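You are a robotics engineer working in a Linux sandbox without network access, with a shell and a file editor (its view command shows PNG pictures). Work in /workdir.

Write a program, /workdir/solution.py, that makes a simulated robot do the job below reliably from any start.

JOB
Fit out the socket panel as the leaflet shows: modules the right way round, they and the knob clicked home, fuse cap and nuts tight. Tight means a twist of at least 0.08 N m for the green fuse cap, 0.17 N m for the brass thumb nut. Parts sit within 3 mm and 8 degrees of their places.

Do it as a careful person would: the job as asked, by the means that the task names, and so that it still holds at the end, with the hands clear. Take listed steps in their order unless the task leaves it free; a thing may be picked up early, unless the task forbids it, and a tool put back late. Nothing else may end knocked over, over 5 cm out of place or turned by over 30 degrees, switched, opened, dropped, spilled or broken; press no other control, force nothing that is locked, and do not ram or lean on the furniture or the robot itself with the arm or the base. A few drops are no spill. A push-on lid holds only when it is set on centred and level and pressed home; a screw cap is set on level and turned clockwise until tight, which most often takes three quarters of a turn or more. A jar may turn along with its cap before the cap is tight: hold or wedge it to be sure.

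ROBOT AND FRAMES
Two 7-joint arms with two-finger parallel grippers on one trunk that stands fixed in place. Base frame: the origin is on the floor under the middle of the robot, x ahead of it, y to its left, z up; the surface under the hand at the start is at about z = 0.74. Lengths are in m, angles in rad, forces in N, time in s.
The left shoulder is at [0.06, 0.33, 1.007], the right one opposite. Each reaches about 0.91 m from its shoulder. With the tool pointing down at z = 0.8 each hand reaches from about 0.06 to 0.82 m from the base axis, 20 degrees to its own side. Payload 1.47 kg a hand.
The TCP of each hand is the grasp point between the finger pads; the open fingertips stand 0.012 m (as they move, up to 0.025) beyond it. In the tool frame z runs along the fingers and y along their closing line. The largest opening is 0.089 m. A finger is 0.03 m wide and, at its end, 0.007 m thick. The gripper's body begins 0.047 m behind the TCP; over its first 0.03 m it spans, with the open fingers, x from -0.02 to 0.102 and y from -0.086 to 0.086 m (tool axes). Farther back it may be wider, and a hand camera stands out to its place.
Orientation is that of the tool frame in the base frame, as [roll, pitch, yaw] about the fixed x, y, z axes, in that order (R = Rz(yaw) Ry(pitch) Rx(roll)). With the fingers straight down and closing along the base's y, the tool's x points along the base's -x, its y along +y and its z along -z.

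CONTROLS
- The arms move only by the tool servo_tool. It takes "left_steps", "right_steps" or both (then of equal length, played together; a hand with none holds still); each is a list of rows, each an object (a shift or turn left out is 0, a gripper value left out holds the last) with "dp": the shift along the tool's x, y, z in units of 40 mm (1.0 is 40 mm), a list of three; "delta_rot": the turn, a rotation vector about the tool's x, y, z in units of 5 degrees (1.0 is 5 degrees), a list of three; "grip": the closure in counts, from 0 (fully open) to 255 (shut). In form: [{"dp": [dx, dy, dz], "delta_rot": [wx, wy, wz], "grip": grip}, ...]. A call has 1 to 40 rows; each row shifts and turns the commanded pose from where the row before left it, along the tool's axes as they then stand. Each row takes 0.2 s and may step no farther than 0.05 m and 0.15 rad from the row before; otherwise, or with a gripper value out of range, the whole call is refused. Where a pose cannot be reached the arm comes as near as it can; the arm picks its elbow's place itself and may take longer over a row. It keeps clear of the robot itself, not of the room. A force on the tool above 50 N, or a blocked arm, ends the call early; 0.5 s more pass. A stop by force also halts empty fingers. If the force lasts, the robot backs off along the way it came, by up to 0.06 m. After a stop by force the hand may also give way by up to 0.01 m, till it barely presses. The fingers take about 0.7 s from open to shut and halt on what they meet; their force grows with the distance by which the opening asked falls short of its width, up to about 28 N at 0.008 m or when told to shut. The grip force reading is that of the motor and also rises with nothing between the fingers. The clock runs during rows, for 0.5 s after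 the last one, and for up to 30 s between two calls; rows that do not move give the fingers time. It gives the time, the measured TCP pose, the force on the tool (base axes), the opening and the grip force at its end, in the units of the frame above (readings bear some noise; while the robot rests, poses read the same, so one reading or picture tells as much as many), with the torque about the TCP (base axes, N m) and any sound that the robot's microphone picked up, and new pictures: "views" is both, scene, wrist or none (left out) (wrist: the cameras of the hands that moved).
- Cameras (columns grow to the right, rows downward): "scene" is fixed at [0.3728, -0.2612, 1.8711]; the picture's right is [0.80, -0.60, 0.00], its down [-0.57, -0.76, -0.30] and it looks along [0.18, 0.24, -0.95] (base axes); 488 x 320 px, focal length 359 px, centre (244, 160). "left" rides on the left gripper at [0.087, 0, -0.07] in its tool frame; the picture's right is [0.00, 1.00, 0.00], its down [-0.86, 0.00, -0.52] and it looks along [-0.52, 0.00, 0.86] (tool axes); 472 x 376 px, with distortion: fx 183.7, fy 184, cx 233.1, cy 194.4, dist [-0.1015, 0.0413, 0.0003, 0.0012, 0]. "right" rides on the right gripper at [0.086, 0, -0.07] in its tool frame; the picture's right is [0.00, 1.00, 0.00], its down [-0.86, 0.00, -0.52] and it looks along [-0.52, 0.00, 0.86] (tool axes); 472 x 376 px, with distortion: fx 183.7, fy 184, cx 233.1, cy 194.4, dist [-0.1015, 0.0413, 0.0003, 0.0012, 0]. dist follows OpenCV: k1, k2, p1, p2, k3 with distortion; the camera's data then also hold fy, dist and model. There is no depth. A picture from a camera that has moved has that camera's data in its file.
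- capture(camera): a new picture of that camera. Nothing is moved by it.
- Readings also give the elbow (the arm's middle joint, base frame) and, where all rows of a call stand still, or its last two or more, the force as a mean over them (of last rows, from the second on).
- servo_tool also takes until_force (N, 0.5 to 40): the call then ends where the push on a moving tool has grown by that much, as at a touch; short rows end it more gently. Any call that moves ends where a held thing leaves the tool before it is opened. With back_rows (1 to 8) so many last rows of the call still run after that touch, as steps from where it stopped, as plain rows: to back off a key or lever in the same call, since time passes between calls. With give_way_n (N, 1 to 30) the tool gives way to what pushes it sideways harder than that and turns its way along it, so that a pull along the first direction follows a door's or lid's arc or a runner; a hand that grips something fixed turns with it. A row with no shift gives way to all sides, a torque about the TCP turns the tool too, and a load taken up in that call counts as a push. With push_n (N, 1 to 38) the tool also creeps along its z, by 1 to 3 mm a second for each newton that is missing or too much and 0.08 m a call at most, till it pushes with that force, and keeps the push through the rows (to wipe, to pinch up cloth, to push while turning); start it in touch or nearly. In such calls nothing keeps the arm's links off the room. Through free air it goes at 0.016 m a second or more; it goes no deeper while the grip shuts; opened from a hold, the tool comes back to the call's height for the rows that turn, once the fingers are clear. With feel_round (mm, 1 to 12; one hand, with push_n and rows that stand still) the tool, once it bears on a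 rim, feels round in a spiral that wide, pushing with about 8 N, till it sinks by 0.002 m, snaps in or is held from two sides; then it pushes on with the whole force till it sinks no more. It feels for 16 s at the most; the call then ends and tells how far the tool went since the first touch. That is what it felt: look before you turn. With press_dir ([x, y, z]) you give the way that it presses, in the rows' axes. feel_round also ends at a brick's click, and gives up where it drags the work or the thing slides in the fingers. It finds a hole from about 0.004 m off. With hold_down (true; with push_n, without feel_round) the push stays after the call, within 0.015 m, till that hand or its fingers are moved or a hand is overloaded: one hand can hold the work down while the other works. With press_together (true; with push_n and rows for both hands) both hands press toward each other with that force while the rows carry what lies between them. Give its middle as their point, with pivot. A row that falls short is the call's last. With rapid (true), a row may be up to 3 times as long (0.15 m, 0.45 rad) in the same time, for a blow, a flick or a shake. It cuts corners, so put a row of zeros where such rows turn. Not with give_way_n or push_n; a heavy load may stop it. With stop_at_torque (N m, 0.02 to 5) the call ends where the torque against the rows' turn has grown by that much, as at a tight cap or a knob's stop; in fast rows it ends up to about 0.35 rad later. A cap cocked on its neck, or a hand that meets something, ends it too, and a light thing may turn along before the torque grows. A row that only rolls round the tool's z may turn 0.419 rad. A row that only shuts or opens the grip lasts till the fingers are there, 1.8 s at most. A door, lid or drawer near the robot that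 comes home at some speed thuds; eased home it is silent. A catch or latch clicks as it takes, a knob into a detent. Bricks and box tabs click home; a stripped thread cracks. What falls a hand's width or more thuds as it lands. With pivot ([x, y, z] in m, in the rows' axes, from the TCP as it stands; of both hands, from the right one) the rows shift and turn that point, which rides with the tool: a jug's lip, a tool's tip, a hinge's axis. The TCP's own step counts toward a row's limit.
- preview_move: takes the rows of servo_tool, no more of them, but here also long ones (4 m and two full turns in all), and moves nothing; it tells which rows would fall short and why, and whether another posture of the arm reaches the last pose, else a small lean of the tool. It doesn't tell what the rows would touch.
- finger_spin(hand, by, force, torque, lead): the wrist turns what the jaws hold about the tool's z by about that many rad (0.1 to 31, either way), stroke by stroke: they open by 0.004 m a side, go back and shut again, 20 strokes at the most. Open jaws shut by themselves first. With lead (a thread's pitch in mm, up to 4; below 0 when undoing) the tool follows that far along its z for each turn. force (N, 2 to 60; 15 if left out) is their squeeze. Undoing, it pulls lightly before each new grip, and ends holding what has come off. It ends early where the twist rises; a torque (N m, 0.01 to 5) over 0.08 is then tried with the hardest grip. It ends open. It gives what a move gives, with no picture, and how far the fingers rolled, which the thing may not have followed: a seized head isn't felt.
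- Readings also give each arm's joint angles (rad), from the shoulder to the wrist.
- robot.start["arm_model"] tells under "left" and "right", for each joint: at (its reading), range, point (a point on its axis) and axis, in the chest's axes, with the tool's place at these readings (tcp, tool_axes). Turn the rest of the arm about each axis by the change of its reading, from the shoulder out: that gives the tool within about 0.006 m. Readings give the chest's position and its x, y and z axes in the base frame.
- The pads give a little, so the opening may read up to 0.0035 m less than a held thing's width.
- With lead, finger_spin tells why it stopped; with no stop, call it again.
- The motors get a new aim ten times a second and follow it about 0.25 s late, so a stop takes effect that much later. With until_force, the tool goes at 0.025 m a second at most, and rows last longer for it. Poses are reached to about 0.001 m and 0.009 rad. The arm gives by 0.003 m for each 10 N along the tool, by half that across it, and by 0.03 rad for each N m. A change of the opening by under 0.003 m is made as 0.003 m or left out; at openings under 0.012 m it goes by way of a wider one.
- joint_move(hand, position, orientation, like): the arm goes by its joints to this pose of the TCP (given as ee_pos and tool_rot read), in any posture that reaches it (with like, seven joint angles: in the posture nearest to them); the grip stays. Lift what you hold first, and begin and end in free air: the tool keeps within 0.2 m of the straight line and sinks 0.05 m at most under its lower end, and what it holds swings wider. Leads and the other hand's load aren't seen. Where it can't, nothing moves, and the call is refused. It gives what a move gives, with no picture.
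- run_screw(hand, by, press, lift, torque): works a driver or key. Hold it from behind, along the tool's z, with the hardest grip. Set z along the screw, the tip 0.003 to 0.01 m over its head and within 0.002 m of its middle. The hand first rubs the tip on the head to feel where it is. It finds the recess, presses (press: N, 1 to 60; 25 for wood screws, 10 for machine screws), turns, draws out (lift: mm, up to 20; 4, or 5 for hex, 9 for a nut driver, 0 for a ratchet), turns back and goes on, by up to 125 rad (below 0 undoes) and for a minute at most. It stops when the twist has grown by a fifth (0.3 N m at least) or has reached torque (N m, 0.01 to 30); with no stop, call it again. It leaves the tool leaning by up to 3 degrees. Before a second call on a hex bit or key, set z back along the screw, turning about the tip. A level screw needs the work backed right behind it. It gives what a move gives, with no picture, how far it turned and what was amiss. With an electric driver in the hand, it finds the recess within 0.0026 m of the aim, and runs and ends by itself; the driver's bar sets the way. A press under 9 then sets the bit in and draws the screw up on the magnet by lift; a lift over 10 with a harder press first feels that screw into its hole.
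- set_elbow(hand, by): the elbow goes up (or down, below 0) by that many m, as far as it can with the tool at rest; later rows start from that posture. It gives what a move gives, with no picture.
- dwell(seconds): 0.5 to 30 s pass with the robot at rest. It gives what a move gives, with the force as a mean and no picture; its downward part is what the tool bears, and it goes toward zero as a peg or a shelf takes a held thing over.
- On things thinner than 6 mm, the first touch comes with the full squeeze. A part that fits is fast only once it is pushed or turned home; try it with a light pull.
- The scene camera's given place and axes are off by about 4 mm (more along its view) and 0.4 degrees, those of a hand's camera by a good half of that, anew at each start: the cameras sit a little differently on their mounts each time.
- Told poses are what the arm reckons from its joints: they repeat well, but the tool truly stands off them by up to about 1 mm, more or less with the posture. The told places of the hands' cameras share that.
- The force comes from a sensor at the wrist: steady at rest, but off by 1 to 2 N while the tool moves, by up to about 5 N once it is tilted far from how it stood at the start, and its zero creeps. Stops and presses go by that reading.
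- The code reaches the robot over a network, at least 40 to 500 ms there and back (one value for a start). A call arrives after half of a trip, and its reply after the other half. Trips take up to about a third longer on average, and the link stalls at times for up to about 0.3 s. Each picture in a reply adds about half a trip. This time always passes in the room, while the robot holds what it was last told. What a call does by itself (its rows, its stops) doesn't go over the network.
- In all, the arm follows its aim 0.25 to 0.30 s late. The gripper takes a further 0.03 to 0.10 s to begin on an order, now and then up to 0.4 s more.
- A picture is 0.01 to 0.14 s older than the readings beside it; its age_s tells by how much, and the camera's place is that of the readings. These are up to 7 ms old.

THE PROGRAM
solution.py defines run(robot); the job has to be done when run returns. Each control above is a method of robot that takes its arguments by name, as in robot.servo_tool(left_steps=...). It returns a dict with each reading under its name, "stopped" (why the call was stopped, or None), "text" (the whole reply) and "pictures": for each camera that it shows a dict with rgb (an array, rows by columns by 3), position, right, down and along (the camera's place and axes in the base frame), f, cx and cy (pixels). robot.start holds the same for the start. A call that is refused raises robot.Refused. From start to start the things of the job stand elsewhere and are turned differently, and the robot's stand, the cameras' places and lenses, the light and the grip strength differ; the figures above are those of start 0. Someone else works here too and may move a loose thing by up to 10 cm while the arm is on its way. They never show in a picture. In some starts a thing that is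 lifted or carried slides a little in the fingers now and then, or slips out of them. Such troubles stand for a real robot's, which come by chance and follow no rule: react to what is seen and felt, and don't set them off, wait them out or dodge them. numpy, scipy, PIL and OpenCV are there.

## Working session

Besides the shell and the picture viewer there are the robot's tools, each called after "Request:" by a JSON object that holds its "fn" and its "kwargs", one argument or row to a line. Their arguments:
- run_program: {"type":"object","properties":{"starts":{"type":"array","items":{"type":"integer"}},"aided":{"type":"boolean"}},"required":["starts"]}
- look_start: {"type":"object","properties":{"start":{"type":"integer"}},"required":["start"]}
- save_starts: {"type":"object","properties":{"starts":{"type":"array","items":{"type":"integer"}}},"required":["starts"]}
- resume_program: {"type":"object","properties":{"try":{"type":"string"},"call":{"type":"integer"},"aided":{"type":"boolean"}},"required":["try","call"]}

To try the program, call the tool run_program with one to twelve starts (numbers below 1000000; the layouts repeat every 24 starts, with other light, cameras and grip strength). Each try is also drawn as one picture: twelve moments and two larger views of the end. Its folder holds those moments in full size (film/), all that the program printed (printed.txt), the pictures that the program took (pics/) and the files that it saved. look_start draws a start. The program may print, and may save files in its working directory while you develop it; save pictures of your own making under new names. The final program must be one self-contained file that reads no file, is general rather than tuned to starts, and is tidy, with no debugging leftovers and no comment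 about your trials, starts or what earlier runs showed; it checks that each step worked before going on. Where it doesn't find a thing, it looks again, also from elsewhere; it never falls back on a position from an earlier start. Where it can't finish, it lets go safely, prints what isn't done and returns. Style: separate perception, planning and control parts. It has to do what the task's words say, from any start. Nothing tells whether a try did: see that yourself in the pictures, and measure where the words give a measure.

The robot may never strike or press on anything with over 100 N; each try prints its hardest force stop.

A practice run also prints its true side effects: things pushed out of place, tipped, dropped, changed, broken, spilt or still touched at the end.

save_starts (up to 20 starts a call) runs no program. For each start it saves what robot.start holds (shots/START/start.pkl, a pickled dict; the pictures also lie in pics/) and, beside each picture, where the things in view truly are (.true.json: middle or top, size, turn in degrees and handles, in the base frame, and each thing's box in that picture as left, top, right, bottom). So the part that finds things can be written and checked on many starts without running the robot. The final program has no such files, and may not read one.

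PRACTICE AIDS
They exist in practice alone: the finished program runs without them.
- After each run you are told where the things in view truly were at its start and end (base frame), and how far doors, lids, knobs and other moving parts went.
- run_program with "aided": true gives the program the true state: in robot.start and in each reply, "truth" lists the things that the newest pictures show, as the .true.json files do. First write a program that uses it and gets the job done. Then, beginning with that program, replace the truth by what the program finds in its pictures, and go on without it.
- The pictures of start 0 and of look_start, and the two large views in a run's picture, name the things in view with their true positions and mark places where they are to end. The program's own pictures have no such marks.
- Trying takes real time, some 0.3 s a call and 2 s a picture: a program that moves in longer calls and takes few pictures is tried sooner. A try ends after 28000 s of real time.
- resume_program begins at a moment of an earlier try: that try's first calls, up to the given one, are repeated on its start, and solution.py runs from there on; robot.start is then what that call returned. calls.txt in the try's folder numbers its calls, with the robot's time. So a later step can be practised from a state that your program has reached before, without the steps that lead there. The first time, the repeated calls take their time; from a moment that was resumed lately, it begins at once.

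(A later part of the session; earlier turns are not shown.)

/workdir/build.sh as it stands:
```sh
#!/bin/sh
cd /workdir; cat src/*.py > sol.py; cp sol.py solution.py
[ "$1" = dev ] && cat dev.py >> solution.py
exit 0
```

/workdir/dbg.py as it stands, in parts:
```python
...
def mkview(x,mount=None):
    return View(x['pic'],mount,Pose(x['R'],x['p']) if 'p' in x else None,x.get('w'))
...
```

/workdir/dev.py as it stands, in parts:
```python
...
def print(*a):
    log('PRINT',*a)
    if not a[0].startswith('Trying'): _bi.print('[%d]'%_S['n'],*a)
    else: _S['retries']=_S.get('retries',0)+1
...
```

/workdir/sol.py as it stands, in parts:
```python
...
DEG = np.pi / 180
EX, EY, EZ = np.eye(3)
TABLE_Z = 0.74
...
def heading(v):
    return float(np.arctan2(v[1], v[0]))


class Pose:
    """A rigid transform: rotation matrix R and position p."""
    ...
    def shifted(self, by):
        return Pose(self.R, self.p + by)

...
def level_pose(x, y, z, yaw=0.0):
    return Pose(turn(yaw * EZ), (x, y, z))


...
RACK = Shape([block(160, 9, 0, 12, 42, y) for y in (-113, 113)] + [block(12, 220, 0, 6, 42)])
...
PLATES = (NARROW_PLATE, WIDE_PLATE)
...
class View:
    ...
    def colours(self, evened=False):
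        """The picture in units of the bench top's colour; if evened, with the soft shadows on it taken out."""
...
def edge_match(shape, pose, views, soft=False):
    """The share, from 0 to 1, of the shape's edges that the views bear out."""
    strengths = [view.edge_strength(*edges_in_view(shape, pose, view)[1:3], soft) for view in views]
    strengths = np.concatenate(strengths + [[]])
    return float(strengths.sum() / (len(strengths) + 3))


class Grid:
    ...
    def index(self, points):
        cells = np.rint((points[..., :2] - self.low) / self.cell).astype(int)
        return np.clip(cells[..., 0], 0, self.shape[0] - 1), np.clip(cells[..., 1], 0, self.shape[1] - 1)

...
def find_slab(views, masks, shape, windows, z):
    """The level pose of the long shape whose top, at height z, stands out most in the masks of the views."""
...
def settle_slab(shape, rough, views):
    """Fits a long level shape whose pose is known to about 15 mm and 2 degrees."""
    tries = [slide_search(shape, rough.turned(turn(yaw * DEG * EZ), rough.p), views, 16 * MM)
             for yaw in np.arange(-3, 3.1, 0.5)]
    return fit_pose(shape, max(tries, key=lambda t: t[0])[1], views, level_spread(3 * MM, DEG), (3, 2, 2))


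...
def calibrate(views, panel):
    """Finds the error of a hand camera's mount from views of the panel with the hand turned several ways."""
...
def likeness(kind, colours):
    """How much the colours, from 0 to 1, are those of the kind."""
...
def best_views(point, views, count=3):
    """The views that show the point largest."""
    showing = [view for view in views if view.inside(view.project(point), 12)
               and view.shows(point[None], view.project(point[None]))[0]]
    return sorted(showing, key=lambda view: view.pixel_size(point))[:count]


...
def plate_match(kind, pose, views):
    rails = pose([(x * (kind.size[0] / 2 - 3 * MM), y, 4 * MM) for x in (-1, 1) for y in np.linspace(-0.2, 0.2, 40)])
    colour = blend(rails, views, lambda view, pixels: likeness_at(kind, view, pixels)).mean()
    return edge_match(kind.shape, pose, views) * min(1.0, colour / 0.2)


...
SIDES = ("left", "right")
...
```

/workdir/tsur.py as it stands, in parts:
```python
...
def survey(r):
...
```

```bash
cd /workdir && cat src/15_things.py src/20_view.py; cat tsur.py; cat ed.py
```

```text
@dataclass(eq=False)
class Kind:
    """A kind of part.

    colour is in units of the bench top's. marks are the discs (x, y, diameter, shade) on its face, at
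    height face; bore is the diameter of a hole in its foot alone. While it is being fitted, the fingers
    must stay grip_height over its foot.
    """
    name: str
    solids: list
    colour: tuple
    grip_height: float
    marks: list = ()
    face: float = 0.0
    windows: list = ()
    round: bool = False
    bore: float = 0.0

    def __post_init__(self):
        outlines = [(circle(size, self.face, x, y, 12), shade) for x, y, size, shade in self.marks if size > 5]
        outlines += [(loop, 0) for loop in self.windows]
        self.shape = Shape(self.solids, outlines, spacing=(4 if self.windows else 2) * MM)
        self.body = Shape(self.solids[:1])
        self.size = self.body.high - self.body.low
        self.skin = surface_points(self.solids[:1], (12 if self.windows else 8) * MM)


def switch(name, colour):
    rocker = np.vstack([rectangle(24, 15, 31), rectangle(24, 15, 33.4) + np.outer([-1, 1, 1, -1], 1.5 * MM * EZ)])
    return Kind(name, [block(32, 22, 0, 31), Solid(rocker)], colour, 19, [(7, 0, 6.5, -1)], 32.6)


PANEL_HEIGHT, BAY_DEPTH, PLATE_THICKNESS = 30, 16, 8
WIDE_ROW, NARROW_ROW = 33.5, -33.5
COLUMNS = [142.5 - 57 * k for k in range(6)]
STUDS = [(x, y) for y in (-190, 190) for x in (NARROW_ROW, WIDE_ROW)]
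BAYS = ([rectangle(42.8, 42.8, PANEL_HEIGHT, WIDE_ROW, y) for y in COLUMNS[1:]]
        + [rectangle(32.8, 22.8, PANEL_HEIGHT, NARROW_ROW, y) for y in COLUMNS[:1] + COLUMNS[2:]]
        + [circle(18.6, PANEL_HEIGHT, NARROW_ROW, COLUMNS[1])])
PANEL = Shape([block(138, 420, 0, PANEL_HEIGHT), cylinder(18.4, PANEL_HEIGHT, 48, WIDE_ROW, COLUMNS[0])],
              [(loop, -1) for loop in BAYS], spacing=3 * MM)
PANEL_FITTINGS = Shape([cylinder(6, PANEL_HEIGHT, 50, x, y) for x, y in STUDS]
                       + [block(24, 464, 0, 8), block(12, 36, 0, 22, 30, -226)])
RACK = Shape([block(160, 9, 0, 12, 42, y) for y in (-113, 113)] + [block(12, 220, 0, 6, 42)])

WHITE, CREAM = (1.25, 1.23, 1.22), (1.16, 1.08, 0.9)
MODULE_BODY = block(42, 42, 0, 32)
DIAL = [(r * np.cos(a), r * np.sin(a), 2.2, 1) for a in np.arange(-135, 136, 27) * DEG for r in (14.7, 17.3)]
PORTS = [(x, y, 5, -0.5) for x in (3.5, -7.5) for y in (-5, 0, 5)]
STUD_HOLES = [circle(7, PLATE_THICKNESS, 0, y, 8) for y in (-190, 190)]

SOCKET = Kind("socket", [MODULE_BODY], WHITE, 19, [(10, 0, 8, -1), (-8, 9, 5.6, -1), (-8, -9, 5.6, -1)], 32)
CHARGER = Kind("charger", [MODULE_BODY], (0.43, 0.47, 0.57), 19, PORTS + [(14, 0, 5, 1)], 32)
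TIMER = Kind("timer", [MODULE_BODY, cylinder(6, 32, 42)], (0.23, 0.4, 0.68), 19, DIAL, 32)
WHITE_SWITCH = switch("white switch", WHITE)
RED_SWITCH = switch("red switch", (0.82, 0.24, 0.24))
PILOT = Kind("pilot light", [Solid(np.vstack([circle(18, 0), circle(18, 29.5), circle(12, 33)]))],
             (1.0, 0.6, 0.24), 18.5, round=True)
KNOB = Kind("timer knob", [cylinder(24, 0, 16)], (0.26, 0.28, 0.32), 3, round=True, bore=7)
FUSE = Kind("fuse", [cylinder(6, 0, 32)], (1.15, 1.07, 1.0), 20.5, round=True)
FUSE_STAND = Kind("fuse stand", [block(40, 40, 0, 14), cylinder(6, 14, 36)], (0.78, 0.62, 0.42), 3)
FUSE_IN_STAND = Pose(p=4 * MM * EZ)
CAP = Kind("fuse cap", [cylinder(24.8, 0, 27.5)], (0.22, 0.54, 0.34), 12, round=True, bore=19)
NUT = Kind("thumb nut", [cylinder(24.8, 0, 13)], (0.68, 0.55, 0.19), 3, round=True)
NARROW_PLATE = Kind("narrow plate", [block(46, 410, 0, PLATE_THICKNESS)], CREAM, 1, windows=(
    [rectangle(34, 24, PLATE_THICKNESS, 0, y) for y in COLUMNS[:1] + COLUMNS[2:]]
    + [circle(20, PLATE_THICKNESS, 0, COLUMNS[1])] + STUD_HOLES))
WIDE_PLATE = Kind("wide plate", [block(56, 410, 0, PLATE_THICKNESS)], CREAM, 1, windows=(
    [rectangle(44, 44, PLATE_THICKNESS, 0, y) for y in COLUMNS[1:]]
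    + [circle(28, PLATE_THICKNESS, 0, COLUMNS[0])] + STUD_HOLES))
PLATES = (NARROW_PLATE, WIDE_PLATE)


@dataclass(eq=False)
class Part:
    """A part where it was last seen.

    sure tells that its way round is known, perched that it has fallen onto or against something.
    stand is the part that it stands in.
    """
    kind: Kind
    pose: Pose
    match: float = 1.0
    sure: bool = False
    views: list = field(default_factory=list)
    perched: bool = False
    stand: object = None

    @property
    def centre(self):
        return self.pose(self.kind.body.centre)

    @property
    def corners(self):
        return self.pose(self.kind.shape.corners)

    @property
    def upright(self):
        return self.pose.R[2, 2] > 0.9


@dataclass(eq=False)
class Seat:
    """A place of the leaflet, in mm in the panel's frame.

    The part's foot passes rim on its way in and ends at foot; within entered of that it has found its way.
    A thread has so many turns of this pitch, and is tight at this torque.
    """
    kind: Kind
    x: float
    y: float
    foot: float
    rim: float
    entered: float
    fastening: str
    torque: float = 0.0
    pitch: float = 0.0
    turns: int = 0

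    @property
    def pose(self):
        return Pose(p=np.array([self.x, self.y, self.foot]) * MM)

    def __str__(self):
        return f"the {self.kind.name} at {self.y:.0f} mm in the {'wide' if self.x > 0 else 'narrow'} row"


def bay(kind, row, column):
    return Seat(kind, row, COLUMNS[column], PANEL_HEIGHT - BAY_DEPTH, PANEL_HEIGHT, 12, "click")


LEAFLET = ([bay(SOCKET, WIDE_ROW, column) for column in (2, 3, 4)]
           + [bay(CHARGER, WIDE_ROW, 5), bay(TIMER, WIDE_ROW, 1)]
           + [bay(WHITE_SWITCH, NARROW_ROW, column) for column in (5, 4, 3, 2)]
           + [bay(PILOT, NARROW_ROW, 1), bay(RED_SWITCH, NARROW_ROW, 0)]
           + [Seat(KNOB, WIDE_ROW, COLUMNS[1], 47, 56, 6, "click"),
              Seat(FUSE, WIDE_ROW, COLUMNS[0], 30, 48, 9, "loose"),
              Seat(CAP, WIDE_ROW, COLUMNS[0], 39, 62, 7.5, "thread", 0.08, 2, 3),
              Seat(NARROW_PLATE, NARROW_ROW, 0, 30, 50, 2.5, "loose"),
              Seat(WIDE_PLATE, WIDE_ROW, 0, 30, 67, 2.5, "loose")]
           + [Seat(NUT, x, y, 38, 50, 14, "thread", 0.17, 0.8, 6) for x, y in STUDS])


# ======================================================================================================
# Perception
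# ======================================================================================================

HAND_ROW = 328  # below this row a hand camera sees only the gripper's body


def sample(image, pixels):
    """The image's values at the pixels, interpolated; zero outside of it."""
    flat = np.ascontiguousarray(pixels, np.float32).reshape(-1, 2)
    count = len(flat)
    padded = np.zeros((count // 1024 + 1, 1024, 2), np.float32)
    padded.reshape(-1, 2)[:count] = flat
    values = cv2.remap(image, padded, None, cv2.INTER_LINEAR).reshape(-1, *image.shape[2:])
    return values[:count].reshape(pixels.shape[:-1] + image.shape[2:])


class View:
    """A picture with its camera. The mount is the camera's error of place and axes, in its own frame."""

    def __init__(self, picture, mount=None, tool=None, opening=None):
        u, _, vt = np.linalg.svd(np.column_stack([picture[k] for k in ("right", "down", "along")]))
        self.told = Pose(u @ vt, picture["position"])
        self.focal = np.array([picture["f"], picture.get("fy", picture["f"])], float)
        self.middle = np.array([picture["cx"], picture["cy"]], float) - 0.5
        self.dist = np.asarray(picture.get("dist", np.zeros(5)), float)
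        self.image = np.asarray(picture["rgb"], np.float32)
        self.fingers = [] if tool is None else [(solid, tool) for solid in finger_solids(opening)]
        self.tool, self.screens = tool, self.fingers
        self.set_mount(np.zeros(6) if mount is None else mount)
        smooth = cv2.GaussianBlur(self.image, (0, 0), 0.6)
        self.slope_u = cv2.Scharr(smooth, -1, 1, 0) / 32
        self.slope_v = cv2.Scharr(smooth, -1, 0, 1) / 32
        self.noise = float(np.percentile(np.sqrt((self.slope_u ** 2 + self.slope_v ** 2).mean(axis=2)), 40))
        self._ridges = self._colours = self._open = None

    def set_mount(self, mount):
        self.pose = self.told * Pose(turn(mount[3:]), mount[:3])
        self.eye = self.pose.p

    def project(self, points):
        local = (np.asarray(points, float) - self.eye) @ self.pose.R
        depth = np.maximum(local[..., 2], 1e-3)
        x, y = np.clip(local[..., 0] / depth, -3, 3), np.clip(local[..., 1] / depth, -3, 3)
        k1, k2, p1, p2, k3 = self.dist
        r2 = x * x + y * y
        radial = 1 + r2 * (k1 + r2 * (k2 + r2 * k3))
        bent = np.stack([x * radial + 2 * p1 * x * y + p2 * (r2 + 2 * x * x),
                         y * radial + 2 * p2 * x * y + p1 * (r2 + 2 * y * y)], axis=-1)
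        return self.middle + self.focal * bent

    def outline(self, points):
        return cv2.convexHull(np.rint(self.project(points)).astype(np.int32))

    def covered_by(self, shapes, margin):
        """An image that tells where the shapes show at their poses, or within margin pixels."""
        covered = np.zeros(self.image.shape[:2], np.uint8)
        for shape, pose in shapes:
            for solid in shape.solids:
                cv2.fillConvexPoly(covered, self.outline(pose(solid.corners)), 1)
        return cv2.dilate(covered, np.ones((2 * margin + 1,) * 2, np.uint8)) > 0

    def pixel_size(self, points):
        return np.linalg.norm(points - self.eye, axis=-1) / self.focal[0]

    def inside(self, pixels, border=3):
        height, width = self.image.shape[:2]
        u, v = pixels[..., 0], pixels[..., 1]
        return (u > border) & (v > border) & (u < width - 1 - border) & (v < height - 1 - border)

    def behind(self, shapes):
        """The same view, knowing that these shapes at their poses hide what lies behind them."""
        view = copy.copy(self)
        view.screens = self.screens + [(solid, pose) for shape, pose in shapes for solid in shape.solids]
        return view

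    def shows(self, points, pixels):
        """Which of the points are in the picture and not hidden by the camera's own hand or a known thing."""
        shown = self.inside(pixels)
        if self.tool is not None:
            shown &= pixels[..., 1] < HAND_ROW
        for solid, pose in self.screens:
            back = pose.inverse()
            shown &= ~solid.hides(back(points), back(self.eye))
        return shown

    def open_area(self):
        """An image that is 1 where the camera's own hand does not cover the picture."""
        if self._open is None:
            self._open = np.ones(self.image.shape[:2], np.float32)
            if self.tool is not None:
                self._open[HAND_ROW:] = 0
                for solid, pose in self.fingers:
                    cv2.fillConvexPoly(self._open, self.outline(pose(solid.corners)), 0)
                self._open = cv2.erode(self._open, np.ones((13, 13), np.uint8))
        return self._open

    def colours(self, evened=False):
        """The picture in units of the bench top's colour; if evened, with the soft shadows on it taken out."""
        if self._colours is None:
            pixels = self.project(Grid(15 * MM, (0.3, -0.45), (0.85, 0.5)).at_height(TABLE_Z))
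            values = sample(self.image, pixels)[sample(self.open_area(), pixels) > 0.99]
            if len(values) < 20:
                values = self.image[::8, ::8].reshape(-1, 3)
            low, high = np.percentile(values.mean(axis=1), [55, 90])
            bench = np.median(values[(values.mean(axis=1) >= low) & (values.mean(axis=1) <= high)], axis=0)
            colours = self.image / np.maximum(bench, 1)
            light = colours.mean(axis=2)
            bare = (np.ptp(colours, axis=2) < 0.13 * light) & (light > 0.6) & (light < 1.12) & (self.open_area() > 0)
            share, shade = (cv2.GaussianBlur(np.float32(a), (0, 0), 20) for a in (bare, bare * light))
            self._colours = colours, (share + 0.1) / (shade + 0.095)
        colours, gain = self._colours
        return colours * gain[..., None] if evened else colours

    def ridges(self, soft):
        """The structure tensor of the picture, scaled to about 1 on the crest of every clear edge."""
        if self._ridges is None:
            u, v = self.slope_u, self.slope_v
            tensor = np.dstack([(u * u).mean(axis=2), (u * v).mean(axis=2), (v * v).mean(axis=2)])
            peak = cv2.dilate(tensor[..., 0] + tensor[..., 2], np.ones((3, 3), np.uint8))
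            tensor /= (peak + (2.2 * self.noise) ** 2)[..., None]
            self._ridges = tensor, cv2.GaussianBlur(tensor, (0, 0), 0.8)
        return self._ridges[soft]

    def edge_strength(self, pixels, normals, soft=False):
        tensor = sample(self.ridges(soft), pixels)
        a, b = normals[..., 0], normals[..., 1]
        return tensor[..., 0] * a * a + 2 * tensor[..., 1] * a * b + tensor[..., 2] * b * b

    def nearest_edges(self, pixels, normals, shade, reach):
        """For each pixel, how far along its normal the best fitting edge lies, and how clear that is."""
        steps = np.arange(-np.ceil(2 * reach) - 1, np.ceil(2 * reach) + 2) / 2
        line = pixels[:, None] + steps[:, None] * normals[:, None]
        slope = (sample(self.slope_u, line) * normals[:, None, :1]
                 + sample(self.slope_v, line) * normals[:, None, 1:])
        size = np.sqrt((slope ** 2).mean(axis=2))
        size[slope.mean(axis=2) * shade[:, None] < 0] = 0
        before, here, after = size[:, :-2], size[:, 1:-1], size[:, 2:]
        clear = here ** 2 / (here ** 2 + (3 * self.noise) ** 2) * ((here >= before) & (here > after))
        merit = clear * (here / (here.max(axis=1, keepdims=True) + 1e-6)) ** 0.3
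        merit *= np.exp(-0.5 * (steps[1:-1] / reach) ** 2)
        pick = np.arange(len(pixels)), merit.argmax(axis=1)
        curve = np.minimum(before[pick] - 2 * here[pick] + after[pick], -1e-6)
        offset = steps[1:-1][pick[1]] + np.clip(0.25 * (before[pick] - after[pick]) / curve, -0.25, 0.25)
        return offset, clear[pick]


def edges_in_view(shape, pose, view):
    """The shape's edge points that the view shows: their places, pixels, normals in the picture and shades."""
    index = shape.seen_from(pose.inverse()(view.eye))
    points = pose(shape.points[index])
    pixels = view.project(points)
    shown = view.shows(points, pixels)
    index, points, pixels = index[shown], points[shown], pixels[shown]
    along = unit(view.project(points + 0.2 * MM * shape.along[index] @ pose.R.T) - pixels)
    return points, pixels, np.stack([along[:, 1], -along[:, 0]], axis=1), shape.shade[index]


def slide_search(shape, pose, views, radius, step=2 * MM, ways=(EX, EY)):
    """Slides the pose along the ways, by up to radius; gives the best match of edges and the pose where it is."""
    shifts = np.mgrid[(slice(-radius, radius + 1e-6, step),) * len(ways)].reshape(len(ways), -1).T
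    shifts = shifts[np.linalg.norm(shifts, axis=1) <= radius * 1.1]
    total, count = np.zeros(len(shifts)), 3
    for view in views:
        points, pixels, normals, _ = edges_in_view(shape, pose, view)
        if len(points):
            rate = np.stack([view.project(points + MM * way) - pixels for way in ways]) / MM
            total += view.edge_strength(pixels + np.tensordot(shifts, rate, 1), normals, soft=True).sum(axis=1)
            count += len(points)
    return total.max() / count, pose.shifted(shifts[total.argmax()] @ np.array(ways))


def fit_pose(shape, pose, views, spread, reaches=(3, 2, 1.5, 1.2), axes=np.eye(3)):
    """Moves the pose until the shape's edges lie on those of the views.

    spread is how far the pose may be off, in three shifts and three turns along the given axes.
    """
    moved = np.zeros(6)
    for reach in reaches:
        centre = pose(shape.centre)
        matrix, vector = np.diag(1 / np.square(spread)), -moved / np.square(spread)
        for view in views:
            points, pixels, normals, shade = edges_in_view(shape, pose, view)
            if len(points) == 0:
                continue
            offset, clear = view.nearest_edges(pixels, normals, shade, reach)
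            rate = np.stack([((view.project(points + 0.1 * MM * axis) - pixels) * normals).sum(axis=1)
                             for axis in axes.T], axis=1) / (0.1 * MM)
            rate = np.hstack([rate, np.cross((points - centre) @ axes, rate)])
            weight = clear / (1 + (offset / (0.5 * reach)) ** 2) ** 2
            matrix = matrix + rate.T @ (rate * weight[:, None])
            vector = vector + rate.T @ (weight * offset)
        step = np.linalg.solve(matrix, vector)
        moved += step
        pose = pose.turned(turn(axes @ step[3:]), centre).shifted(axes @ step[:3])
    return pose


def edge_match(shape, pose, views, soft=False):
    """The share, from 0 to 1, of the shape's edges that the views bear out."""
    strengths = [view.edge_strength(*edges_in_view(shape, pose, view)[1:3], soft) for view in views]
    strengths = np.concatenate(strengths + [[]])
    return float(strengths.sum() / (len(strengths) + 3))

from prep import *
import time,sys,glob,json,os
NM={'socket':'socket','charger':'charger','timer':'timer module','white switch':'white switch','red switch':'red','pilot light':'pilot','timer knob':'knob','fuse stand':'cartridge','fuse cap':'cap','thumb nut':'nut','narrow plate':'narrow','wide plate':'wide'}
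def survey(r):
    if r.startswith('008'):
        d=get(r);return [x['v'] for x in d['data'] if x['tag'] in('calib','survey')],d['panel']['left'],d['truth']
    X=[load(r,'v%03d'%k) for k in range(12)];m={}
    for k in range(12,400):
        if len(m)==2 or not os.path.exists(f'runs/{r}/v{k:03d}.pkl'): break
        x=load(r,'v%03d'%k);m[x['cam']]=x['mount'];P=Pose(*x['panel'])
    for side in SIDES:
        if side not in m: m[side]=calibrate([mkview(x) for x in X if x['cam']==side],P)[0]
    T={}
    for x in X:
        for t in x['truth']: T[tuple(np.round(t['centre'],2))]=t
    return [mkview(x,m[x['cam']]) for x in X],P,list(T.values())
if __name__=='__main__':
  for r in sys.argv[1:]:
    vs,P,T=survey(r);b=Bench(P);t0=time.time();b.find_parts(dict(PARTS),vs,P.p,1.5);out=[]
    for p in b.loose:
        t=[t for t in T if NM[p.kind.name] in t['name'] and np.linalg.norm(np.array(t['centre'][:2])-p.centre[:2])<.006]
        bad=''
        if not t: bad='?'
        elif p.kind not in PLATES and p.kind is not FUSE_STAND:
            t=t[0];dirv=p.pose.R[:,2] if t['tilt']>45 else -p.pose.R[:,1]
            if (t['tilt']<45)!=p.upright or (not(p.kind.round and p.upright) and abs(wrap(heading(dirv)-t['yaw']*DEG))>6*DEG): bad='!!' if p.sure else '~'
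        out.append('%s%.2f%s'%(p.kind.name[:2]+p.kind.name[-1],p.match,bad))
    print(r,len(b.loose),'%.0fs'%(time.time()-t0),' '.join(out),'MISSING',[k.name for k in PARTS if len(b.of_kind(k))<PARTS[k]])
def sub(f,a,b,n=1):
    f='src/'+f if not f.startswith(('src','dev')) else f
    s=open(f).read();assert s.count(a)>=1,(f,a);open(f,'w').write(s.replace(a,b,n))
def cut(f,a,b,new):
    f='src/'+f if not f.startswith(('src','dev')) else f
    s=open(f).read();i=s.index(a);j=s.index(b,i) if b else len(s);open(f,'w').write(s[:i]+new+s[j:])
```

```bash
cd /workdir && cat src/10_head.py src/17_hand.py src/25_panel.py; cat dev.py; cat res.py; ls; ls runs 2>/dev/null | tail -20
```

```text
"""Fits out the socket panel as its leaflet shows.

The file has five parts: the shapes of the things, perception, planning, control, and the job itself.
Lengths are in metres. A thing's own frame has its origin in the middle of its foot and z up; on the
panel, x points to the row of wide bays and y to the end with the fuse holder. The mark of a module
lies on its own +x side, so a fitted module has the axes of the panel.
"""
import copy
from dataclasses import dataclass, field

import cv2
import numpy as np
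from scipy import ndimage
from scipy.optimize import least_squares
from scipy.spatial import ConvexHull
from scipy.spatial.transform import Rotation

MM = 0.001
DEG = np.pi / 180
EX, EY, EZ = np.eye(3)
TABLE_Z = 0.74


# ======================================================================================================
# Geometry and shapes
# ======================================================================================================

def unit(v):
    v = np.asarray(v, float)
    return v / np.maximum(np.linalg.norm(v, axis=-1, keepdims=True), 1e-12)


def wrap(angle):
    return (angle + np.pi) % (2 * np.pi) - np.pi


def turn(vector):
    """The rotation matrix of a rotation vector."""
    return cv2.Rodrigues(np.asarray(vector, float))[0]


def turn_vector(matrix):
    return Rotation.from_matrix(matrix).as_rotvec()


def turn_onto(a, b):
    """The smallest rotation that takes direction a onto direction b."""
    axis = np.cross(a, b)
    return turn(unit(axis) * np.arctan2(np.linalg.norm(axis), a @ b))


def angle_between(a, b):
    return float(np.arccos(np.clip(unit(a) @ unit(b), -1, 1)))


def heading(v):
    return float(np.arctan2(v[1], v[0]))


class Pose:
    """A rigid transform: rotation matrix R and position p."""

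    def __init__(self, R=None, p=(0, 0, 0)):
        self.R = np.eye(3) if R is None else np.asarray(R, float)
        self.p = np.asarray(p, float)

    def __call__(self, points):
        return np.asarray(points, float) @ self.R.T + self.p

    def __mul__(self, other):
        return Pose(self.R @ other.R, self(other.p))

    def inverse(self):
        return Pose(self.R.T, -self.R.T @ self.p)

    def shifted(self, by):
        return Pose(self.R, self.p + by)

    def turned(self, R, about):
        return Pose(R @ self.R, about + R @ (self.p - about))


def level_pose(x, y, z, yaw=0.0):
    return Pose(turn(yaw * EZ), (x, y, z))


class Solid:
    """A convex body, given by its corners."""

    def __init__(self, corners):
        self.corners = np.asarray(corners, float)
        self.hull = ConvexHull(self.corners)
        self.planes = np.unique(self.hull.equations.round(7), axis=0)

    def creases(self):
        """Yields the ends of each edge and the normals of the two faces that meet in it."""
        hull = self.hull
        for face, neighbours in enumerate(hull.neighbors):
            for k, other in enumerate(neighbours):
                normals = hull.equations[[face, other], :3]
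                if other > face and normals[0] @ normals[1] < 0.9999:
                    yield self.corners[np.delete(hull.simplices[face], k)], normals

    def hides(self, points, eye):
        """Which of the points the body hides from the eye."""
        depth = points @ self.planes[:, :3].T + self.planes[:, 3] + 0.3 * MM
        rate = (eye - points) @ self.planes[:, :3].T
        cross = -depth / np.where(np.abs(rate) < 1e-9, 1e-9, rate)
        enters = np.where(rate < 0, cross, 0).max(axis=1)
        leaves = np.where(rate >= 0, cross, 1).min(axis=1)
        return np.maximum(enters, 0) < np.minimum(leaves, 1)


def rectangle(size_x, size_y, z, x=0.0, y=0.0):
    """The corners of a level rectangle, anticlockwise; sizes are given in mm, as in all shapes."""
    signs = [(1, 1), (-1, 1), (-1, -1), (1, -1)]
    return np.array([(x + a * size_x / 2, y + b * size_y / 2, z) for a, b in signs]) * MM


def circle(diameter, z, x=0.0, y=0.0, count=24):
    a = np.arange(count) * 2 * np.pi / count
    return np.stack([x + diameter / 2 * np.cos(a), y + diameter / 2 * np.sin(a), np.full(count, z)], axis=1) * MM


def block(size_x, size_y, low, high, x=0.0, y=0.0):
    return Solid(np.vstack([rectangle(size_x, size_y, z, x, y) for z in (low, high)]))


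def cylinder(diameter, low, high, x=0.0, y=0.0):
    return Solid(np.vstack([circle(diameter, z, x, y) for z in (low, high)]))


def surface_points(solids, spacing):
    """Points all over the faces of the solids."""
    points = []
    for solid in solids:
        for a, b, c in solid.corners[solid.hull.simplices]:
            count = int(max(np.linalg.norm(b - a), np.linalg.norm(c - a), np.linalg.norm(c - b)) / spacing) + 1
            i, j = np.triu_indices(count + 1)
            points.append(a + np.outer(j - i, b - a) / count + np.outer(i, c - a) / count)
    points = np.vstack(points)
    return points[np.unique(np.rint(points / spacing * 1.5), axis=0, return_index=True)[1]]


class Shape:
    """Convex solids, with outlines drawn on their upper faces, as the points along their edges.

    An outline is a loop of corners and a shade: -1 where its inside is darker than what surrounds it,
    +1 where it is lighter, 0 where either may be.
    """

    def __init__(self, solids, outlines=(), spacing=2.5 * MM, edges=None):
        self.solids = list(solids)
        self.corners = np.vstack([solid.corners for solid in self.solids])
        self.low, self.high = self.corners.min(axis=0), self.corners.max(axis=0)
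        self.centre = (self.low + self.high) / 2
        if edges is None:
            rows = []
            for solid in self.solids:
                for ends, normals in solid.creases():
                    rows += self._sample(ends, normals, 0, spacing)
            for loop, shade in outlines:
                for ends in zip(loop, np.roll(loop, -1, axis=0)):
                    rows += self._sample(ends, (EZ, EZ), shade, spacing)
            edges = [np.array(column) for column in zip(*rows)]
        self.points, self.along, self.face_a, self.face_b, self.shade = edges
        bend = (self.face_a * self.face_b).sum(axis=1)
        self.rounded = (bend > 0.9) & (bend < 0.99999)

    @staticmethod
    def _sample(ends, normals, shade, spacing):
        a, b = ends
        count = max(1, round(np.linalg.norm(b - a) / spacing))
        return [(a + (b - a) * (k + 0.5) / count, unit(b - a), *normals, shade) for k in range(count)]

    @classmethod
    def joined(cls, members, near, radius):
        """One shape of several shapes at their poses, with only the edges within radius of a point."""
        solids = [Solid(pose(solid.corners)) for shape, pose in members for solid in shape.solids]
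        edges = [(pose(s.points), s.along @ pose.R.T, s.face_a @ pose.R.T, s.face_b @ pose.R.T, s.shade)
                 for s, pose in members]
        edges = [np.concatenate(column) for column in zip(*edges)]
        keep = np.linalg.norm(edges[0] - near, axis=1) < radius
        return cls(solids, edges=[column[keep] for column in edges])

    def seen_from(self, eye):
        """The indices of the edge points that show from the eye, which is given in the shape's frame."""
        sight = unit(eye - self.points)
        a, b = (sight * self.face_a).sum(axis=1), (sight * self.face_b).sum(axis=1)
        index = np.flatnonzero(np.where(self.rounded, a * b < 0, np.maximum(a, b) > 0.12))
        if len(self.solids) > 1:
            for solid in self.solids:
                index = index[~solid.hides(self.points[index], eye)]
        return index


FULL_OPENING = 0.0887


def fingertip(opening):
    """How far the fingertips stand beyond the TCP at this opening."""
    return float(np.interp(opening / MM, [0, 10, 30, 40, 51, 61, 75, 89],
                           [24.5, 25.4, 25.3, 24.3, 23.0, 21.4, 17.4, 12.4])) * MM


def finger_solids(opening, _known={}):
    """The fingers and their links in the tool's frame."""
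    key = round(opening / MM * 2)
    if key not in _known:
        gap, tip = key / 4, fingertip(opening) / MM
        _known[key] = []
        for side in (-1, 1):
            link = [rectangle(32, 20, tip - 42, 0, side * (gap + 10)), rectangle(40, 50, -47, 0, side * 40)]
            _known[key] += [block(30, 7, tip - 18, tip, 0, side * (gap + 3.5)),
                            block(30, 14, tip - 42, tip - 18, 0, side * (gap + 7)), Solid(np.vstack(link))]
    return _known[key]


HAND_BODY = surface_points([block(44, 172, -77, -47), block(48, 56, -100, -47, 82), block(80, 130, -150, -77),
                            cylinder(100, -300, -150)], 22 * MM)


def finger_points(opening, _known={}):
    key = round(opening / MM)
    if key not in _known:
        solids = finger_solids(key * MM)
        edges = Shape(solids[0:2] + solids[3:5], spacing=5 * MM)
        _known[key] = np.vstack([edges.points, edges.corners, solids[2].corners, solids[5].corners])
    return _known[key]

class Grid:
    """A level grid over the bench."""

    def __init__(self, cell, low=(0.2, -0.75), high=(1.1, 0.85)):
        self.cell, self.low = cell, np.array(low)
        x, y = np.meshgrid(*(np.arange(a, b, cell) for a, b in zip(low, high)), indexing="ij")
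        self.xy = np.dstack([x, y])
        self.shape = x.shape

    def at_height(self, z):
        return np.dstack([self.xy, np.full(self.shape, z)])

    def index(self, points):
        cells = np.rint((points[..., :2] - self.low) / self.cell).astype(int)
        return np.clip(cells[..., 0], 0, self.shape[0] - 1), np.clip(cells[..., 1], 0, self.shape[1] - 1)

    def outline(self, points):
        """The convex outline of the points, in the form that OpenCV draws with shift=4."""
        cells = (points[:, 1::-1] - self.low[::-1]) / self.cell
        return cv2.convexHull(np.rint(cells * 16).astype(np.int32))


def find_slab(views, masks, shape, windows, z):
    """The level pose of the long shape whose top, at height z, stands out most in the masks of the views."""
    grid = Grid(3 * MM)
    total, count = np.zeros(grid.shape, np.float32), np.full(grid.shape, 0.3, np.float32)
    for view in views:
        pixels = view.project(grid.at_height(z))
        seen = sample(view.open_area(), pixels) > 0.99
        total += seen * (sample(masks[view], pixels) - 0.5)
        count += seen
    best = -np.inf, None
    offsets = np.dstack(np.mgrid[-85:86, -85:86]) * grid.cell
    for yaw in np.arange(-35, 35.1, 1.0) * DEG:
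        local = offsets @ turn(yaw * EZ)[:2, :2]
        beyond = (np.abs(local) - shape.high[:2]).max(axis=2)
        kernel = (beyond < 0) - 1.0 * ((beyond >= 0) & (beyond < 12 * MM))
        for loop in windows:
            kernel[((local > loop.min(axis=0)[:2]) & (local < loop.max(axis=0)[:2])).all(axis=2)] = -1
        response = cv2.filter2D((total / count).astype(np.float32), -1, kernel.astype(np.float32))
        at = np.unravel_index(response.argmax(), grid.shape)
        if response[at] > best[0]:
            best = response[at], level_pose(*grid.xy[at], 0, yaw)
    return best[1]


def level_spread(shift, yaw, height=1e-5):
    return np.array([shift, shift, height, 1e-5, 1e-5, yaw])


def settle_slab(shape, rough, views):
    """Fits a long level shape whose pose is known to about 15 mm and 2 degrees."""
    tries = [slide_search(shape, rough.turned(turn(yaw * DEG * EZ), rough.p), views, 16 * MM)
             for yaw in np.arange(-3, 3.1, 0.5)]
    return fit_pose(shape, max(tries, key=lambda t: t[0])[1], views, level_spread(3 * MM, DEG), (3, 2, 2))


def find_panel(views):
    """The panel's pose from views of the whole bench, or None."""
    dark = {view: np.float32(view.colours().mean(axis=2) < 0.58) for view in views}
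    rough = find_slab(views, dark, PANEL, (), TABLE_Z + 25 * MM)
    pose = settle_slab(PANEL, rough.shifted(TABLE_Z * EZ), views)
    return pose if edge_match(PANEL, pose, views) > 0.25 else None


def calibrate(views, panel):
    """Finds the error of a hand camera's mount from views of the panel with the hand turned several ways."""
    panel = settle_slab(PANEL, panel, views)
    state = np.r_[np.zeros(6), panel.p[:2], heading(panel.R[:, 0])]

    def apply(x):
        for view in views:
            view.set_mount(x[:6])
        return level_pose(x[6], x[7], TABLE_Z, x[8])

    def misfit(x):
        pose = apply(x)
        rows = [((view.project(pose(points)) - found) * normals).sum(axis=1) * weight
                for view, points, found, normals, weight in matches]
        return np.concatenate(rows + [x[:3] / (4 * MM), x[3:6] / (0.5 * DEG)])

    for reach in (5, 4, 3, 2, 1.5, 1.5):
        pose, matches = apply(state), []
        for view in views:
            points, pixels, normals, shade = edges_in_view(PANEL, pose, view)
            offset, clear = view.nearest_edges(pixels, normals, shade, reach)
            weight = clear * np.where(shade == 0, 0.4, 1)
            matches.append((view, pose.inverse()(points), pixels + normals * offset[:, None], normals, weight))
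        state = least_squares(misfit, state, loss="cauchy", f_scale=reach / 4, x_scale=MM, max_nfev=10).x
    return state[:6], apply(state)



# ---------------- development hooks ----------------
DEV=dict(go_on=True)
import time as _time, pickle as _pickle, traceback as _tb, builtins as _bi
np.set_printoptions(precision=1,suppress=True,linewidth=200)
_L=open('log.txt','w');_S=dict(n=0,clock=0,truth=[],views=0,t0=_time.time(),elbow=9,job=None)
def log(*a): _bi.print('[%d %.0fs]'%(_S['n'],_S['clock']),*a,file=_L,flush=True)
def print(*a):
    log('PRINT',*a)
    if not a[0].startswith('Trying'): _bi.print('[%d]'%_S['n'],*a)
    else: _S['retries']=_S.get('retries',0)+1
def fp(q): return '(%.1f %.1f %.1f tw%.0f ln%.0f)'%(*(q.p*1000),yaw_of(q)/DEG,np.arcsin(np.clip(q.R[2,0],-1,1))/DEG)
def dp(a,b): return 'd%s r%s'%((a.p-b.p)*1000,(turn_vector(a.R@b.R.T)/DEG).round(2).tolist())
class _Robot:
    def __init__(s,r): s._r=r;s.start=r.start;s.Refused=r.Refused
    def __getattr__(s,name):
        def call(**k):
            try: o=getattr(s._r,name)(**k)
            except s.Refused as e:
                log('REFUSED',name,e,np.degrees(k.get('like',[])).round());raise
            if name=='joint_move' and np.abs(np.array(o[k['hand']+'_joint angles'])-k['like']).max()>.15: log('POSTURE-DIFF',np.degrees(k['like']).round())
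            _S['n']+=1;_S['clock']=o.get('clock',_S['clock'])
            if o.get('truth'): _S['truth']=o['truth']
            if 'right_elbow' in o and o['right_elbow'][0]>.12: _S['elbow']=min(_S['elbow'],o['right_elbow'][1])
            side=k.get('hand') or k.get('camera') or ('left' if 'left_steps' in k else 'right')
            ex=[l for l in o['text'].split('\n') if l and not l.startswith(('left_','right_','chest','clock','left joints','right joints','hardest','stops so far'))];ex=[l.split('; the commanded')[0].replace('the force on the tool changed by as much as was asked','TOUCH').replace('it sank and bears again, or is held from two sides','SANK').replace('tool went since the first touch','went') for l in ex]
            if name!='capture':
                log('   ',name[:5],side[0],len(k.get(side+'_steps',[])),{a:b for a,b in k.items() if 'steps' not in a and a not in('hand','like','orientation','position')} or '','p',np.array(o[side+'_ee_pos'])*1000,'F',np.array(o[side+'_ft_force']),*(['Tz',o[side+'_ft_torque'][2],'G',o[side+'_grip_force']] if 'stop_at_torque' in k else []),'w%.1f'%(o[side+'_gripper_width']*1000),'q',np.round(np.degrees(o[side+'_joint angles'])).astype(int),ex or '')
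            return o
        return call
def _wrap(owner,name,after=None,before=None):
    f=owner[name] if isinstance(owner,dict) else getattr(owner,name)
    def g(*a,**k):
        c=before(*a,**k) if before else None
        r=f(*a,**k)
        if after: after(r,c,*a,**k)
        return r
    if isinstance(owner,dict): owner[name]=g
    else: setattr(owner,name,g)
def _true(c):
    T=[t for t in _S['truth'] if np.linalg.norm(np.array(t['centre'])-c)<.02]
    if not T: return ''
    t=min(T,key=lambda t:np.linalg.norm(np.array(t['centre'])-c));return 'TRUE-err %s yaw %s tilt %s foot %s'%((c-t['centre'])*1000,t['yaw'],t['tilt'],t['foot_top_z'][0])
def _save(r,c,arm):
    r.id=_S['views'];_S['views']+=1;job=_S['job'];log('  view',r.id,arm.side)
    _pickle.dump(dict(pic=dict(rgb=r.image.astype(np.uint8),position=r.told.p,right=r.told.R[:,0],down=r.told.R[:,1],along=r.told.R[:,2],f=r.focal[0],fy=r.focal[1],cx=r.middle[0]+.5,cy=r.middle[1]+.5,dist=r.dist),p=r.tool.p,R=r.tool.R,w=arm.opening,mount=arm.mount,cam=arm.side,truth=_S['truth'],
        panel=job.bench and (job.bench.panel.R,job.bench.panel.p),loose=job.bench and [(p.kind.name,p.pose.R,p.pose.p) for p in job.bench.loose],done=len(job.done)),open('v%03d.pkl'%r.id,'wb'))
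_wrap(Arm,'look',_save)
_wrap(Job,'__init__',lambda r,c,s,robot:_S.update(job=s))
_wrap(Job,'fill',before=lambda s,seat:log('=====',seat,'real %.0f'%(_time.time()-_S['t0'])))
_wrap(Job,'survey',lambda r,c,s:log('SURVEY',s.bench.panel.p*1000,[(a.mount[:3]*1000,a.mount[3:]/DEG) for a in s.arms.values()],len(s.bench.loose),[(p.kind.name,'%.2f'%p.match+('' if p.sure else 'u')+('' if p.upright else 'L'),int(p.centre[0]*100),int(p.centre[1]*100)) for p in s.bench.loose]))
_wrap(Job,'search',lambda r,c,s,kind,near=None:log('SEARCHED',kind.name,s.bench.fuse_in_stand if kind is FUSE else '',[('%.2f'%p.match,'P'*p.perched,p.centre*1000,_true(p.pose(kind.shape.centre))) for p in s.bench.of_kind(kind)]))
G=globals()
_wrap(Bench,'perches',lambda r,c,s,kind,views,near:log('PERCHES',[('%.2f'%p.match,(p.centre*1000).round()) for p in r[:4]]))
_wrap(G,'examine_perched',lambda r,c,kind,place,views:log('PERCHED %.2f'%r.match,r.centre*1000,'tilt %.0f'%(angle_between(r.pose.R[:,2],EZ)/DEG),_true(r.pose(kind.shape.centre))))
_wrap(G,'plan_move',lambda m,c,part,*a:m and log('PLAN',m.grasp.side,fp(part.pose*m.grasp.hold),'w%.0f/%.0f'%(m.grasp.width*1000,m.grasp.opening*1000),'askew' if m.grasp.askew else '','->',m.end and fp(m.end*m.grasp.hold),'SEATS' if m.seats else 'relay','%.2f'%m.cost))
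_wrap(G,'find_again',lambda r,c,part,view:log('AGAIN',r,'%.2f/%.2f'%(edge_match(part.kind.body,part.pose,[view]),colour_match(part.kind,part.pose,[view])),dp(part.pose,c),_true(part.pose(part.kind.shape.centre))),lambda part,view:part.pose)
_wrap(G,'orient',lambda r,c,part:_S['job'].bench and part in _S['job'].bench.loose and log('ORIENT',part.sure,part.pose.R[:,2],part.pose.R[:,0]))
_wrap(G,'find_held',lambda r,c,kind,e,view:log('HELD %.2f'%edge_match(kind.shape,r,[view]),'tool d',view.tool.R.T@(r(kind.body.centre)-e(kind.body.centre))*1000,'r',view.tool.R.T@turn_vector(r.R@e.R.T)/DEG,_true(r(kind.shape.centre))))
_wrap(Bench,'locate_panel',lambda r,c,s,view,near,*a:log('PANEL',(r(near)-s.panel(near))*1000,'%.2f'%(turn_vector(r.R@s.panel.R.T)[2]/DEG)))
_wrap(Arm,'trim',lambda r,c,s,goal,*a,**k:log('TRIM',c,'->',dp(s.pose,goal)),lambda s,goal,*a,**k:dp(s.pose,goal))
_wrap(Job,'stroke',lambda r,c,s,part,grasp,seat,turned,*a:log('STROKE %.2f +%.2f'%(turned,r[0]),r[1]))
_wrap(Job,'offer',lambda r,c,s,part,grasp,*a:log('OFFERED',dp(s.arms[grasp.side].pose,r)))
import io as _io,zlib as _z,base64 as _b64
_NAMED={k:v for k,v in G.items() if isinstance(v,(Kind,Shape))};_NAMED.update({'seat%d'%i:s for i,s in enumerate(LEAFLET)});_NAMED['standbody']=FUSE_STAND.body
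_IDS={id(v):k for k,v in _NAMED.items()}
class _P(_pickle.Pickler):
    def persistent_id(s,o):
        if id(o) in _IDS: return _IDS[id(o)]
        if isinstance(o,_Robot): return 'robot'
        if isinstance(o,View): return 'view'
        if isinstance(o,type) and G.get(o.__name__) is o: return 'class:'+o.__name__
class _U(_pickle.Unpickler):
    def persistent_load(s,k): return s.robot if k=='robot' else None if k=='view' else G[k[6:]] if k.startswith('class:') else _NAMED[k]
def _keep(job):
    f=_io.BytesIO();_P(f,2).dump(job);open('state%02d_%d.bin'%(len(job.done),_S['n']),'wb').write(_z.compress(f.getvalue()))
_fill=Job.fill
def _fill2(s,seat):
    if seat in s.done: return
    try: _keep(s)
    except Exception as e: log('keep failed',repr(e))
    try: _fill(s,seat)
    except GivenUp as e:
        if not DEV.get('go_on'): raise
        print('SKIP',e);_S['skips']=_S.get('skips',0)+1
        if _S['skips']>1: raise
        try: s.recover([])
        except Exception as e: print('recover failed',e)
Job.fill=_fill2
_run=run
def _resume(blob,n):
    def init(s,robot):
        u=_U(_io.BytesIO(_z.decompress(_b64.b64decode(blob))));u.robot=robot;s.__dict__.update(u.load().__dict__);_S.update(job=s,n=n)
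        for p in s.bench.loose: p.views=[]
        s.random=np.random.default_rng(0)
    Job.__init__=init;Job.survey=lambda s:None
def run(robot):
    try: _run(_Robot(robot))
    except Exception: print(_tb.format_exc()[-900:])
    _bi.print('done',len(_S['job'].done),'calls',_S['n'],'views',_S['views'],'clock',_S['clock'],'real %.0f'%(_time.time()-_S['t0']),'elbow y',_S['elbow'],'retries',_S.get('retries'))
# res.py RUN k : builds a dev solution that resumes before seat k
import sys,glob,base64,os
os.system('./build.sh dev')
f=sorted(glob.glob('runs/%s/state%02d_*.bin'%(sys.argv[1],int(sys.argv[2]))))[0];n=int(f.split('_')[-1][:-4])
open('solution.py','a').write('\n_resume(%r,%d)\n'%(base64.b64encode(open(f,'rb').read()).decode(),n)+''.join(a+'\n' for a in sys.argv[3:]))
print('resume try',sys.argv[1],'call',n,os.path.getsize('solution.py'))
build.sh
dbg.py
dev.py
e.py
ed.py
exp_drop.py
exp_flip.py
exp_twist.py
fitpanel.py
geo.py
lg.sh
lib0.py
log.txt
meas.py
meas2.py
meas3.py
meas4.py
pics
prep.py
res.py
runs
shots
sol.py
solution.py
src
src_015
src_017
src_021
src_023
st.py
start0
sv.py
t1.py
t10.py
t11.py
t12.py
t13.py
t2.py
t3.py
t4.py
t5.py
t6.py
t7.py
t8.py
t9.py
tag2.pkl
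tag2.py
tagain.py
tbench.py
tdet.py
th.py
thd.py
tnut.py
tperch.py
tpil.py
tplan.py
tplate.py
tstand.py
tsur.py
up.py
v
017_start15
017_start4
017_start5
017_start6
017_start7
017_start8
017_start9
018_start5
019_start5
020_start5
021_start5
022_start16
023_start16
023_start17
023_start18
023_start19
023_start20
023_start21
023_start22
023_start23
```

```bash
cd /workdir && ./build.sh && cat prep.py && cat > t14.py <<'E'
from tsur import *
r=sys.argv[1]
vs,P,T=survey(r)
print([ (t['name'],t['centre'],t['yaw']) for t in T if 'plate' in t['name']])
for kind in PLATES:
    masks = {view: np.float32(likeness(kind, view.colours())) for view in vs}
    floors=(TABLE_Z + RACK.high[2], TABLE_Z)
    z=floors[0]+kind.size[2]
    rough=find_slab(vs,masks,kind.shape,kind.windows,z)
    print(kind.name,rough.p,heading(rough.R[:,0])/DEG)
    starts=[(rough*level_pose(0,0,z-kind.size[2],yaw)).shifted((f-floors[0])*EZ) for yaw in (0,np.pi) for f in floors]
    near=best_views(starts[0].p,vs,5);print([vs.index(v) for v in near])
    for s in starts:
        p=settle_slab(kind.shape,s,near);print(p.p,heading(p.R[:,0])/DEG,plate_match(kind,p,near),edge_match(kind.shape,p,near),[round(edge_match(kind.shape,p,[v]),2) for v in vs])
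E
python t14.py 023_start19
```

```text
from dbg import *
def prep(r):
    d=load(r,'data');D=d['data']
    V=[mkview(x) if x['tag']!='start' else None for x in D]
    sv=startviews(int(r.split('start')[1]))
    P=find_panel(sv);out={}
    for side in('left','right'):
        vs=[v for v,x in zip(V,D) if x['cam']==side and x['tag'] in('calib','survey')]
        m,p=calibrate(vs,P);out[side]=(m,p.R,p.p)
        print(r,side,m[:3]*1000,m[3:]/DEG,p.p,heading(p.R[:,0])/DEG)
    pickle.dump(out,open(f'runs/{r}/cal.pkl','wb'))
def get(r):
    d=load(r,'data');c=load(r,'cal')
    for x in d['data']:
        if x['tag']!='start' and x['cam']!='scene': x['v']=mkview(x,c[x['cam']][0])
    d['panel']={k:Pose(v[1],v[2]) for k,v in c.items()}
    return d
if __name__=='__main__':
    for r in ('008_start0','008_start1','008_start5','008_start3'): prep(r)Traceback (most recent call last):
  File "/workdir/t14.py", line 3, in <module>
    vs,P,T=survey(r)
           ~~~~~~^^^
  File "/workdir/tsur.py", line 12, in survey
    if side not in m: m[side]=calibrate([mkview(x) for x in X if x['cam']==side],P)[0]
                                                                                 ^
UnboundLocalError: cannot access local variable 'P' where it is not associated with a value
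```

```bash
cd /workdir && python - <<'E'
s=open('tsur.py').read()
s=s.replace("    for side in SIDES:\n        if side not in m: m[side]=calibrate([mkview(x) for x in X if x['cam']==side],P)[0]",
"    if not m: P=Pose(*X[-1]['panel'])\n    for side in SIDES:\n        if side not in m: m[side],P=calibrate([mkview(x) for x in X if x['cam']==side],P)")
open('tsur.py','w').write(s)
E
python t14.py 023_start19; cat runs/023_start19/printed.txt | tail -20
```

```text
[('narrow cover plate', [0.721, 0.039, 0.756], -90.0), ('wide cover plate', [0.801, 0.039, 0.756], -90.0)]
narrow plate [0.719 0.039 0.   ] -1.0
[2, 8, 0, 6, 4]
[0.721  0.0396 0.752 ] -0.385000642284926 0.595119804944669 0.595119804944669 [0.67, 0.59, 0.7, 0.65, 0.73, 0.0, 0.31, 0.45, 0.57, 0.47, 0.44, 0.0]
[0.723  0.0331 0.74  ] -0.47600069527861716 0.3612848553576404 0.3612848553576404 [0.31, 0.37, 0.36, 0.34, 0.5, 0.0, 0.29, 0.42, 0.38, 0.29, 0.43, 0.0]
[0.721  0.0396 0.752 ] 179.6253896556666 0.5515663252495671 0.5515663252495671 [0.64, 0.55, 0.66, 0.54, 0.66, 0.0, 0.28, 0.41, 0.51, 0.43, 0.39, 0.0]
[0.7231 0.033  0.74  ] 179.52943919426363 0.3635252180281752 0.3635252180281752 [0.31, 0.37, 0.38, 0.37, 0.48, 0.0, 0.3, 0.4, 0.38, 0.28, 0.43, 0.0]
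wide plate [0.8   0.039 0.   ] -1.0
[2]
[0.8019 0.0401 0.752 ] -0.026017159778458587 0.7510006463107155 0.7510006463107155 [0.65, 0.0, 0.75, 0.78, 0.71, 0.0, 0.21, 0.0, 0.22, 0.27, 0.25, 0.0]
[0.815  0.0392 0.74  ] -0.12053819731598472 0.5389626498870336 0.5389626498870336 [0.2, 0.0, 0.54, 0.21, 0.23, 0.0, 0.52, 0.0, 0.35, 0.19, 0.26, 0.0]
[0.8019 0.0401 0.752 ] 179.97353520632868 0.646263390492882 0.646263390492882 [0.58, 0.0, 0.65, 0.64, 0.62, 0.0, 0.17, 0.0, 0.2, 0.25, 0.27, 0.0]
[0.815  0.0389 0.74  ] 179.91147453079694 0.48028128158888445 0.48028128158888445 [0.17, 0.0, 0.48, 0.22, 0.24, 0.0, 0.43, 0.0, 0.3, 0.21, 0.29, 0.0]
[30] 2180, in g
    r=f(*a,**k)
  File "solution.py", line 1778, in survey
    self.bench.find_parts(PARTS, views, self.bench.panel.p, 1.5)
    ~~~~~~~~~~~~~~~~~~~~~^^^^^^^^^^^^^^^^^^^^^^^^^^^^^^^^^^^^^^^
  File "solution.py", line 1072, in find_parts
    found.append(find_plate(kind, views, (TABLE_Z + RACK.high[2], TABLE_Z), others))
                 ~~~~~~~~~~^^^^^^^^^^^^^^^^^^^^^^^^^^^^^^^^^^^^^^^^^^^^^^^^^^^^^^^^
  File "solution.py", line 886, in find_plate
    found += [Part(kind, pose, plate_match(kind, pose, near) - 0.08, True, perched=True)
                               ~~~~~~~~~~~^^^^^^^^^^^^^^^^^^
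  File "solution.py", line 865, in plate_match
    colour = blend(rails, views, lambda view, pixels: likeness_at(kind, view, pixels)).mean()
             ^^^^^^^^^^^^^^^^^^^^^^^^^^^^^^^^^^^^^^^^^^^^^^^^^^^^^^^^^^^^^^^^^^^^^^^^^^^^^^
AttributeError: 'float' object has no attribute 'mean'

done 0 calls 30 views 12 clock 55.8 real 105 elbow y -0.342 retries None
```

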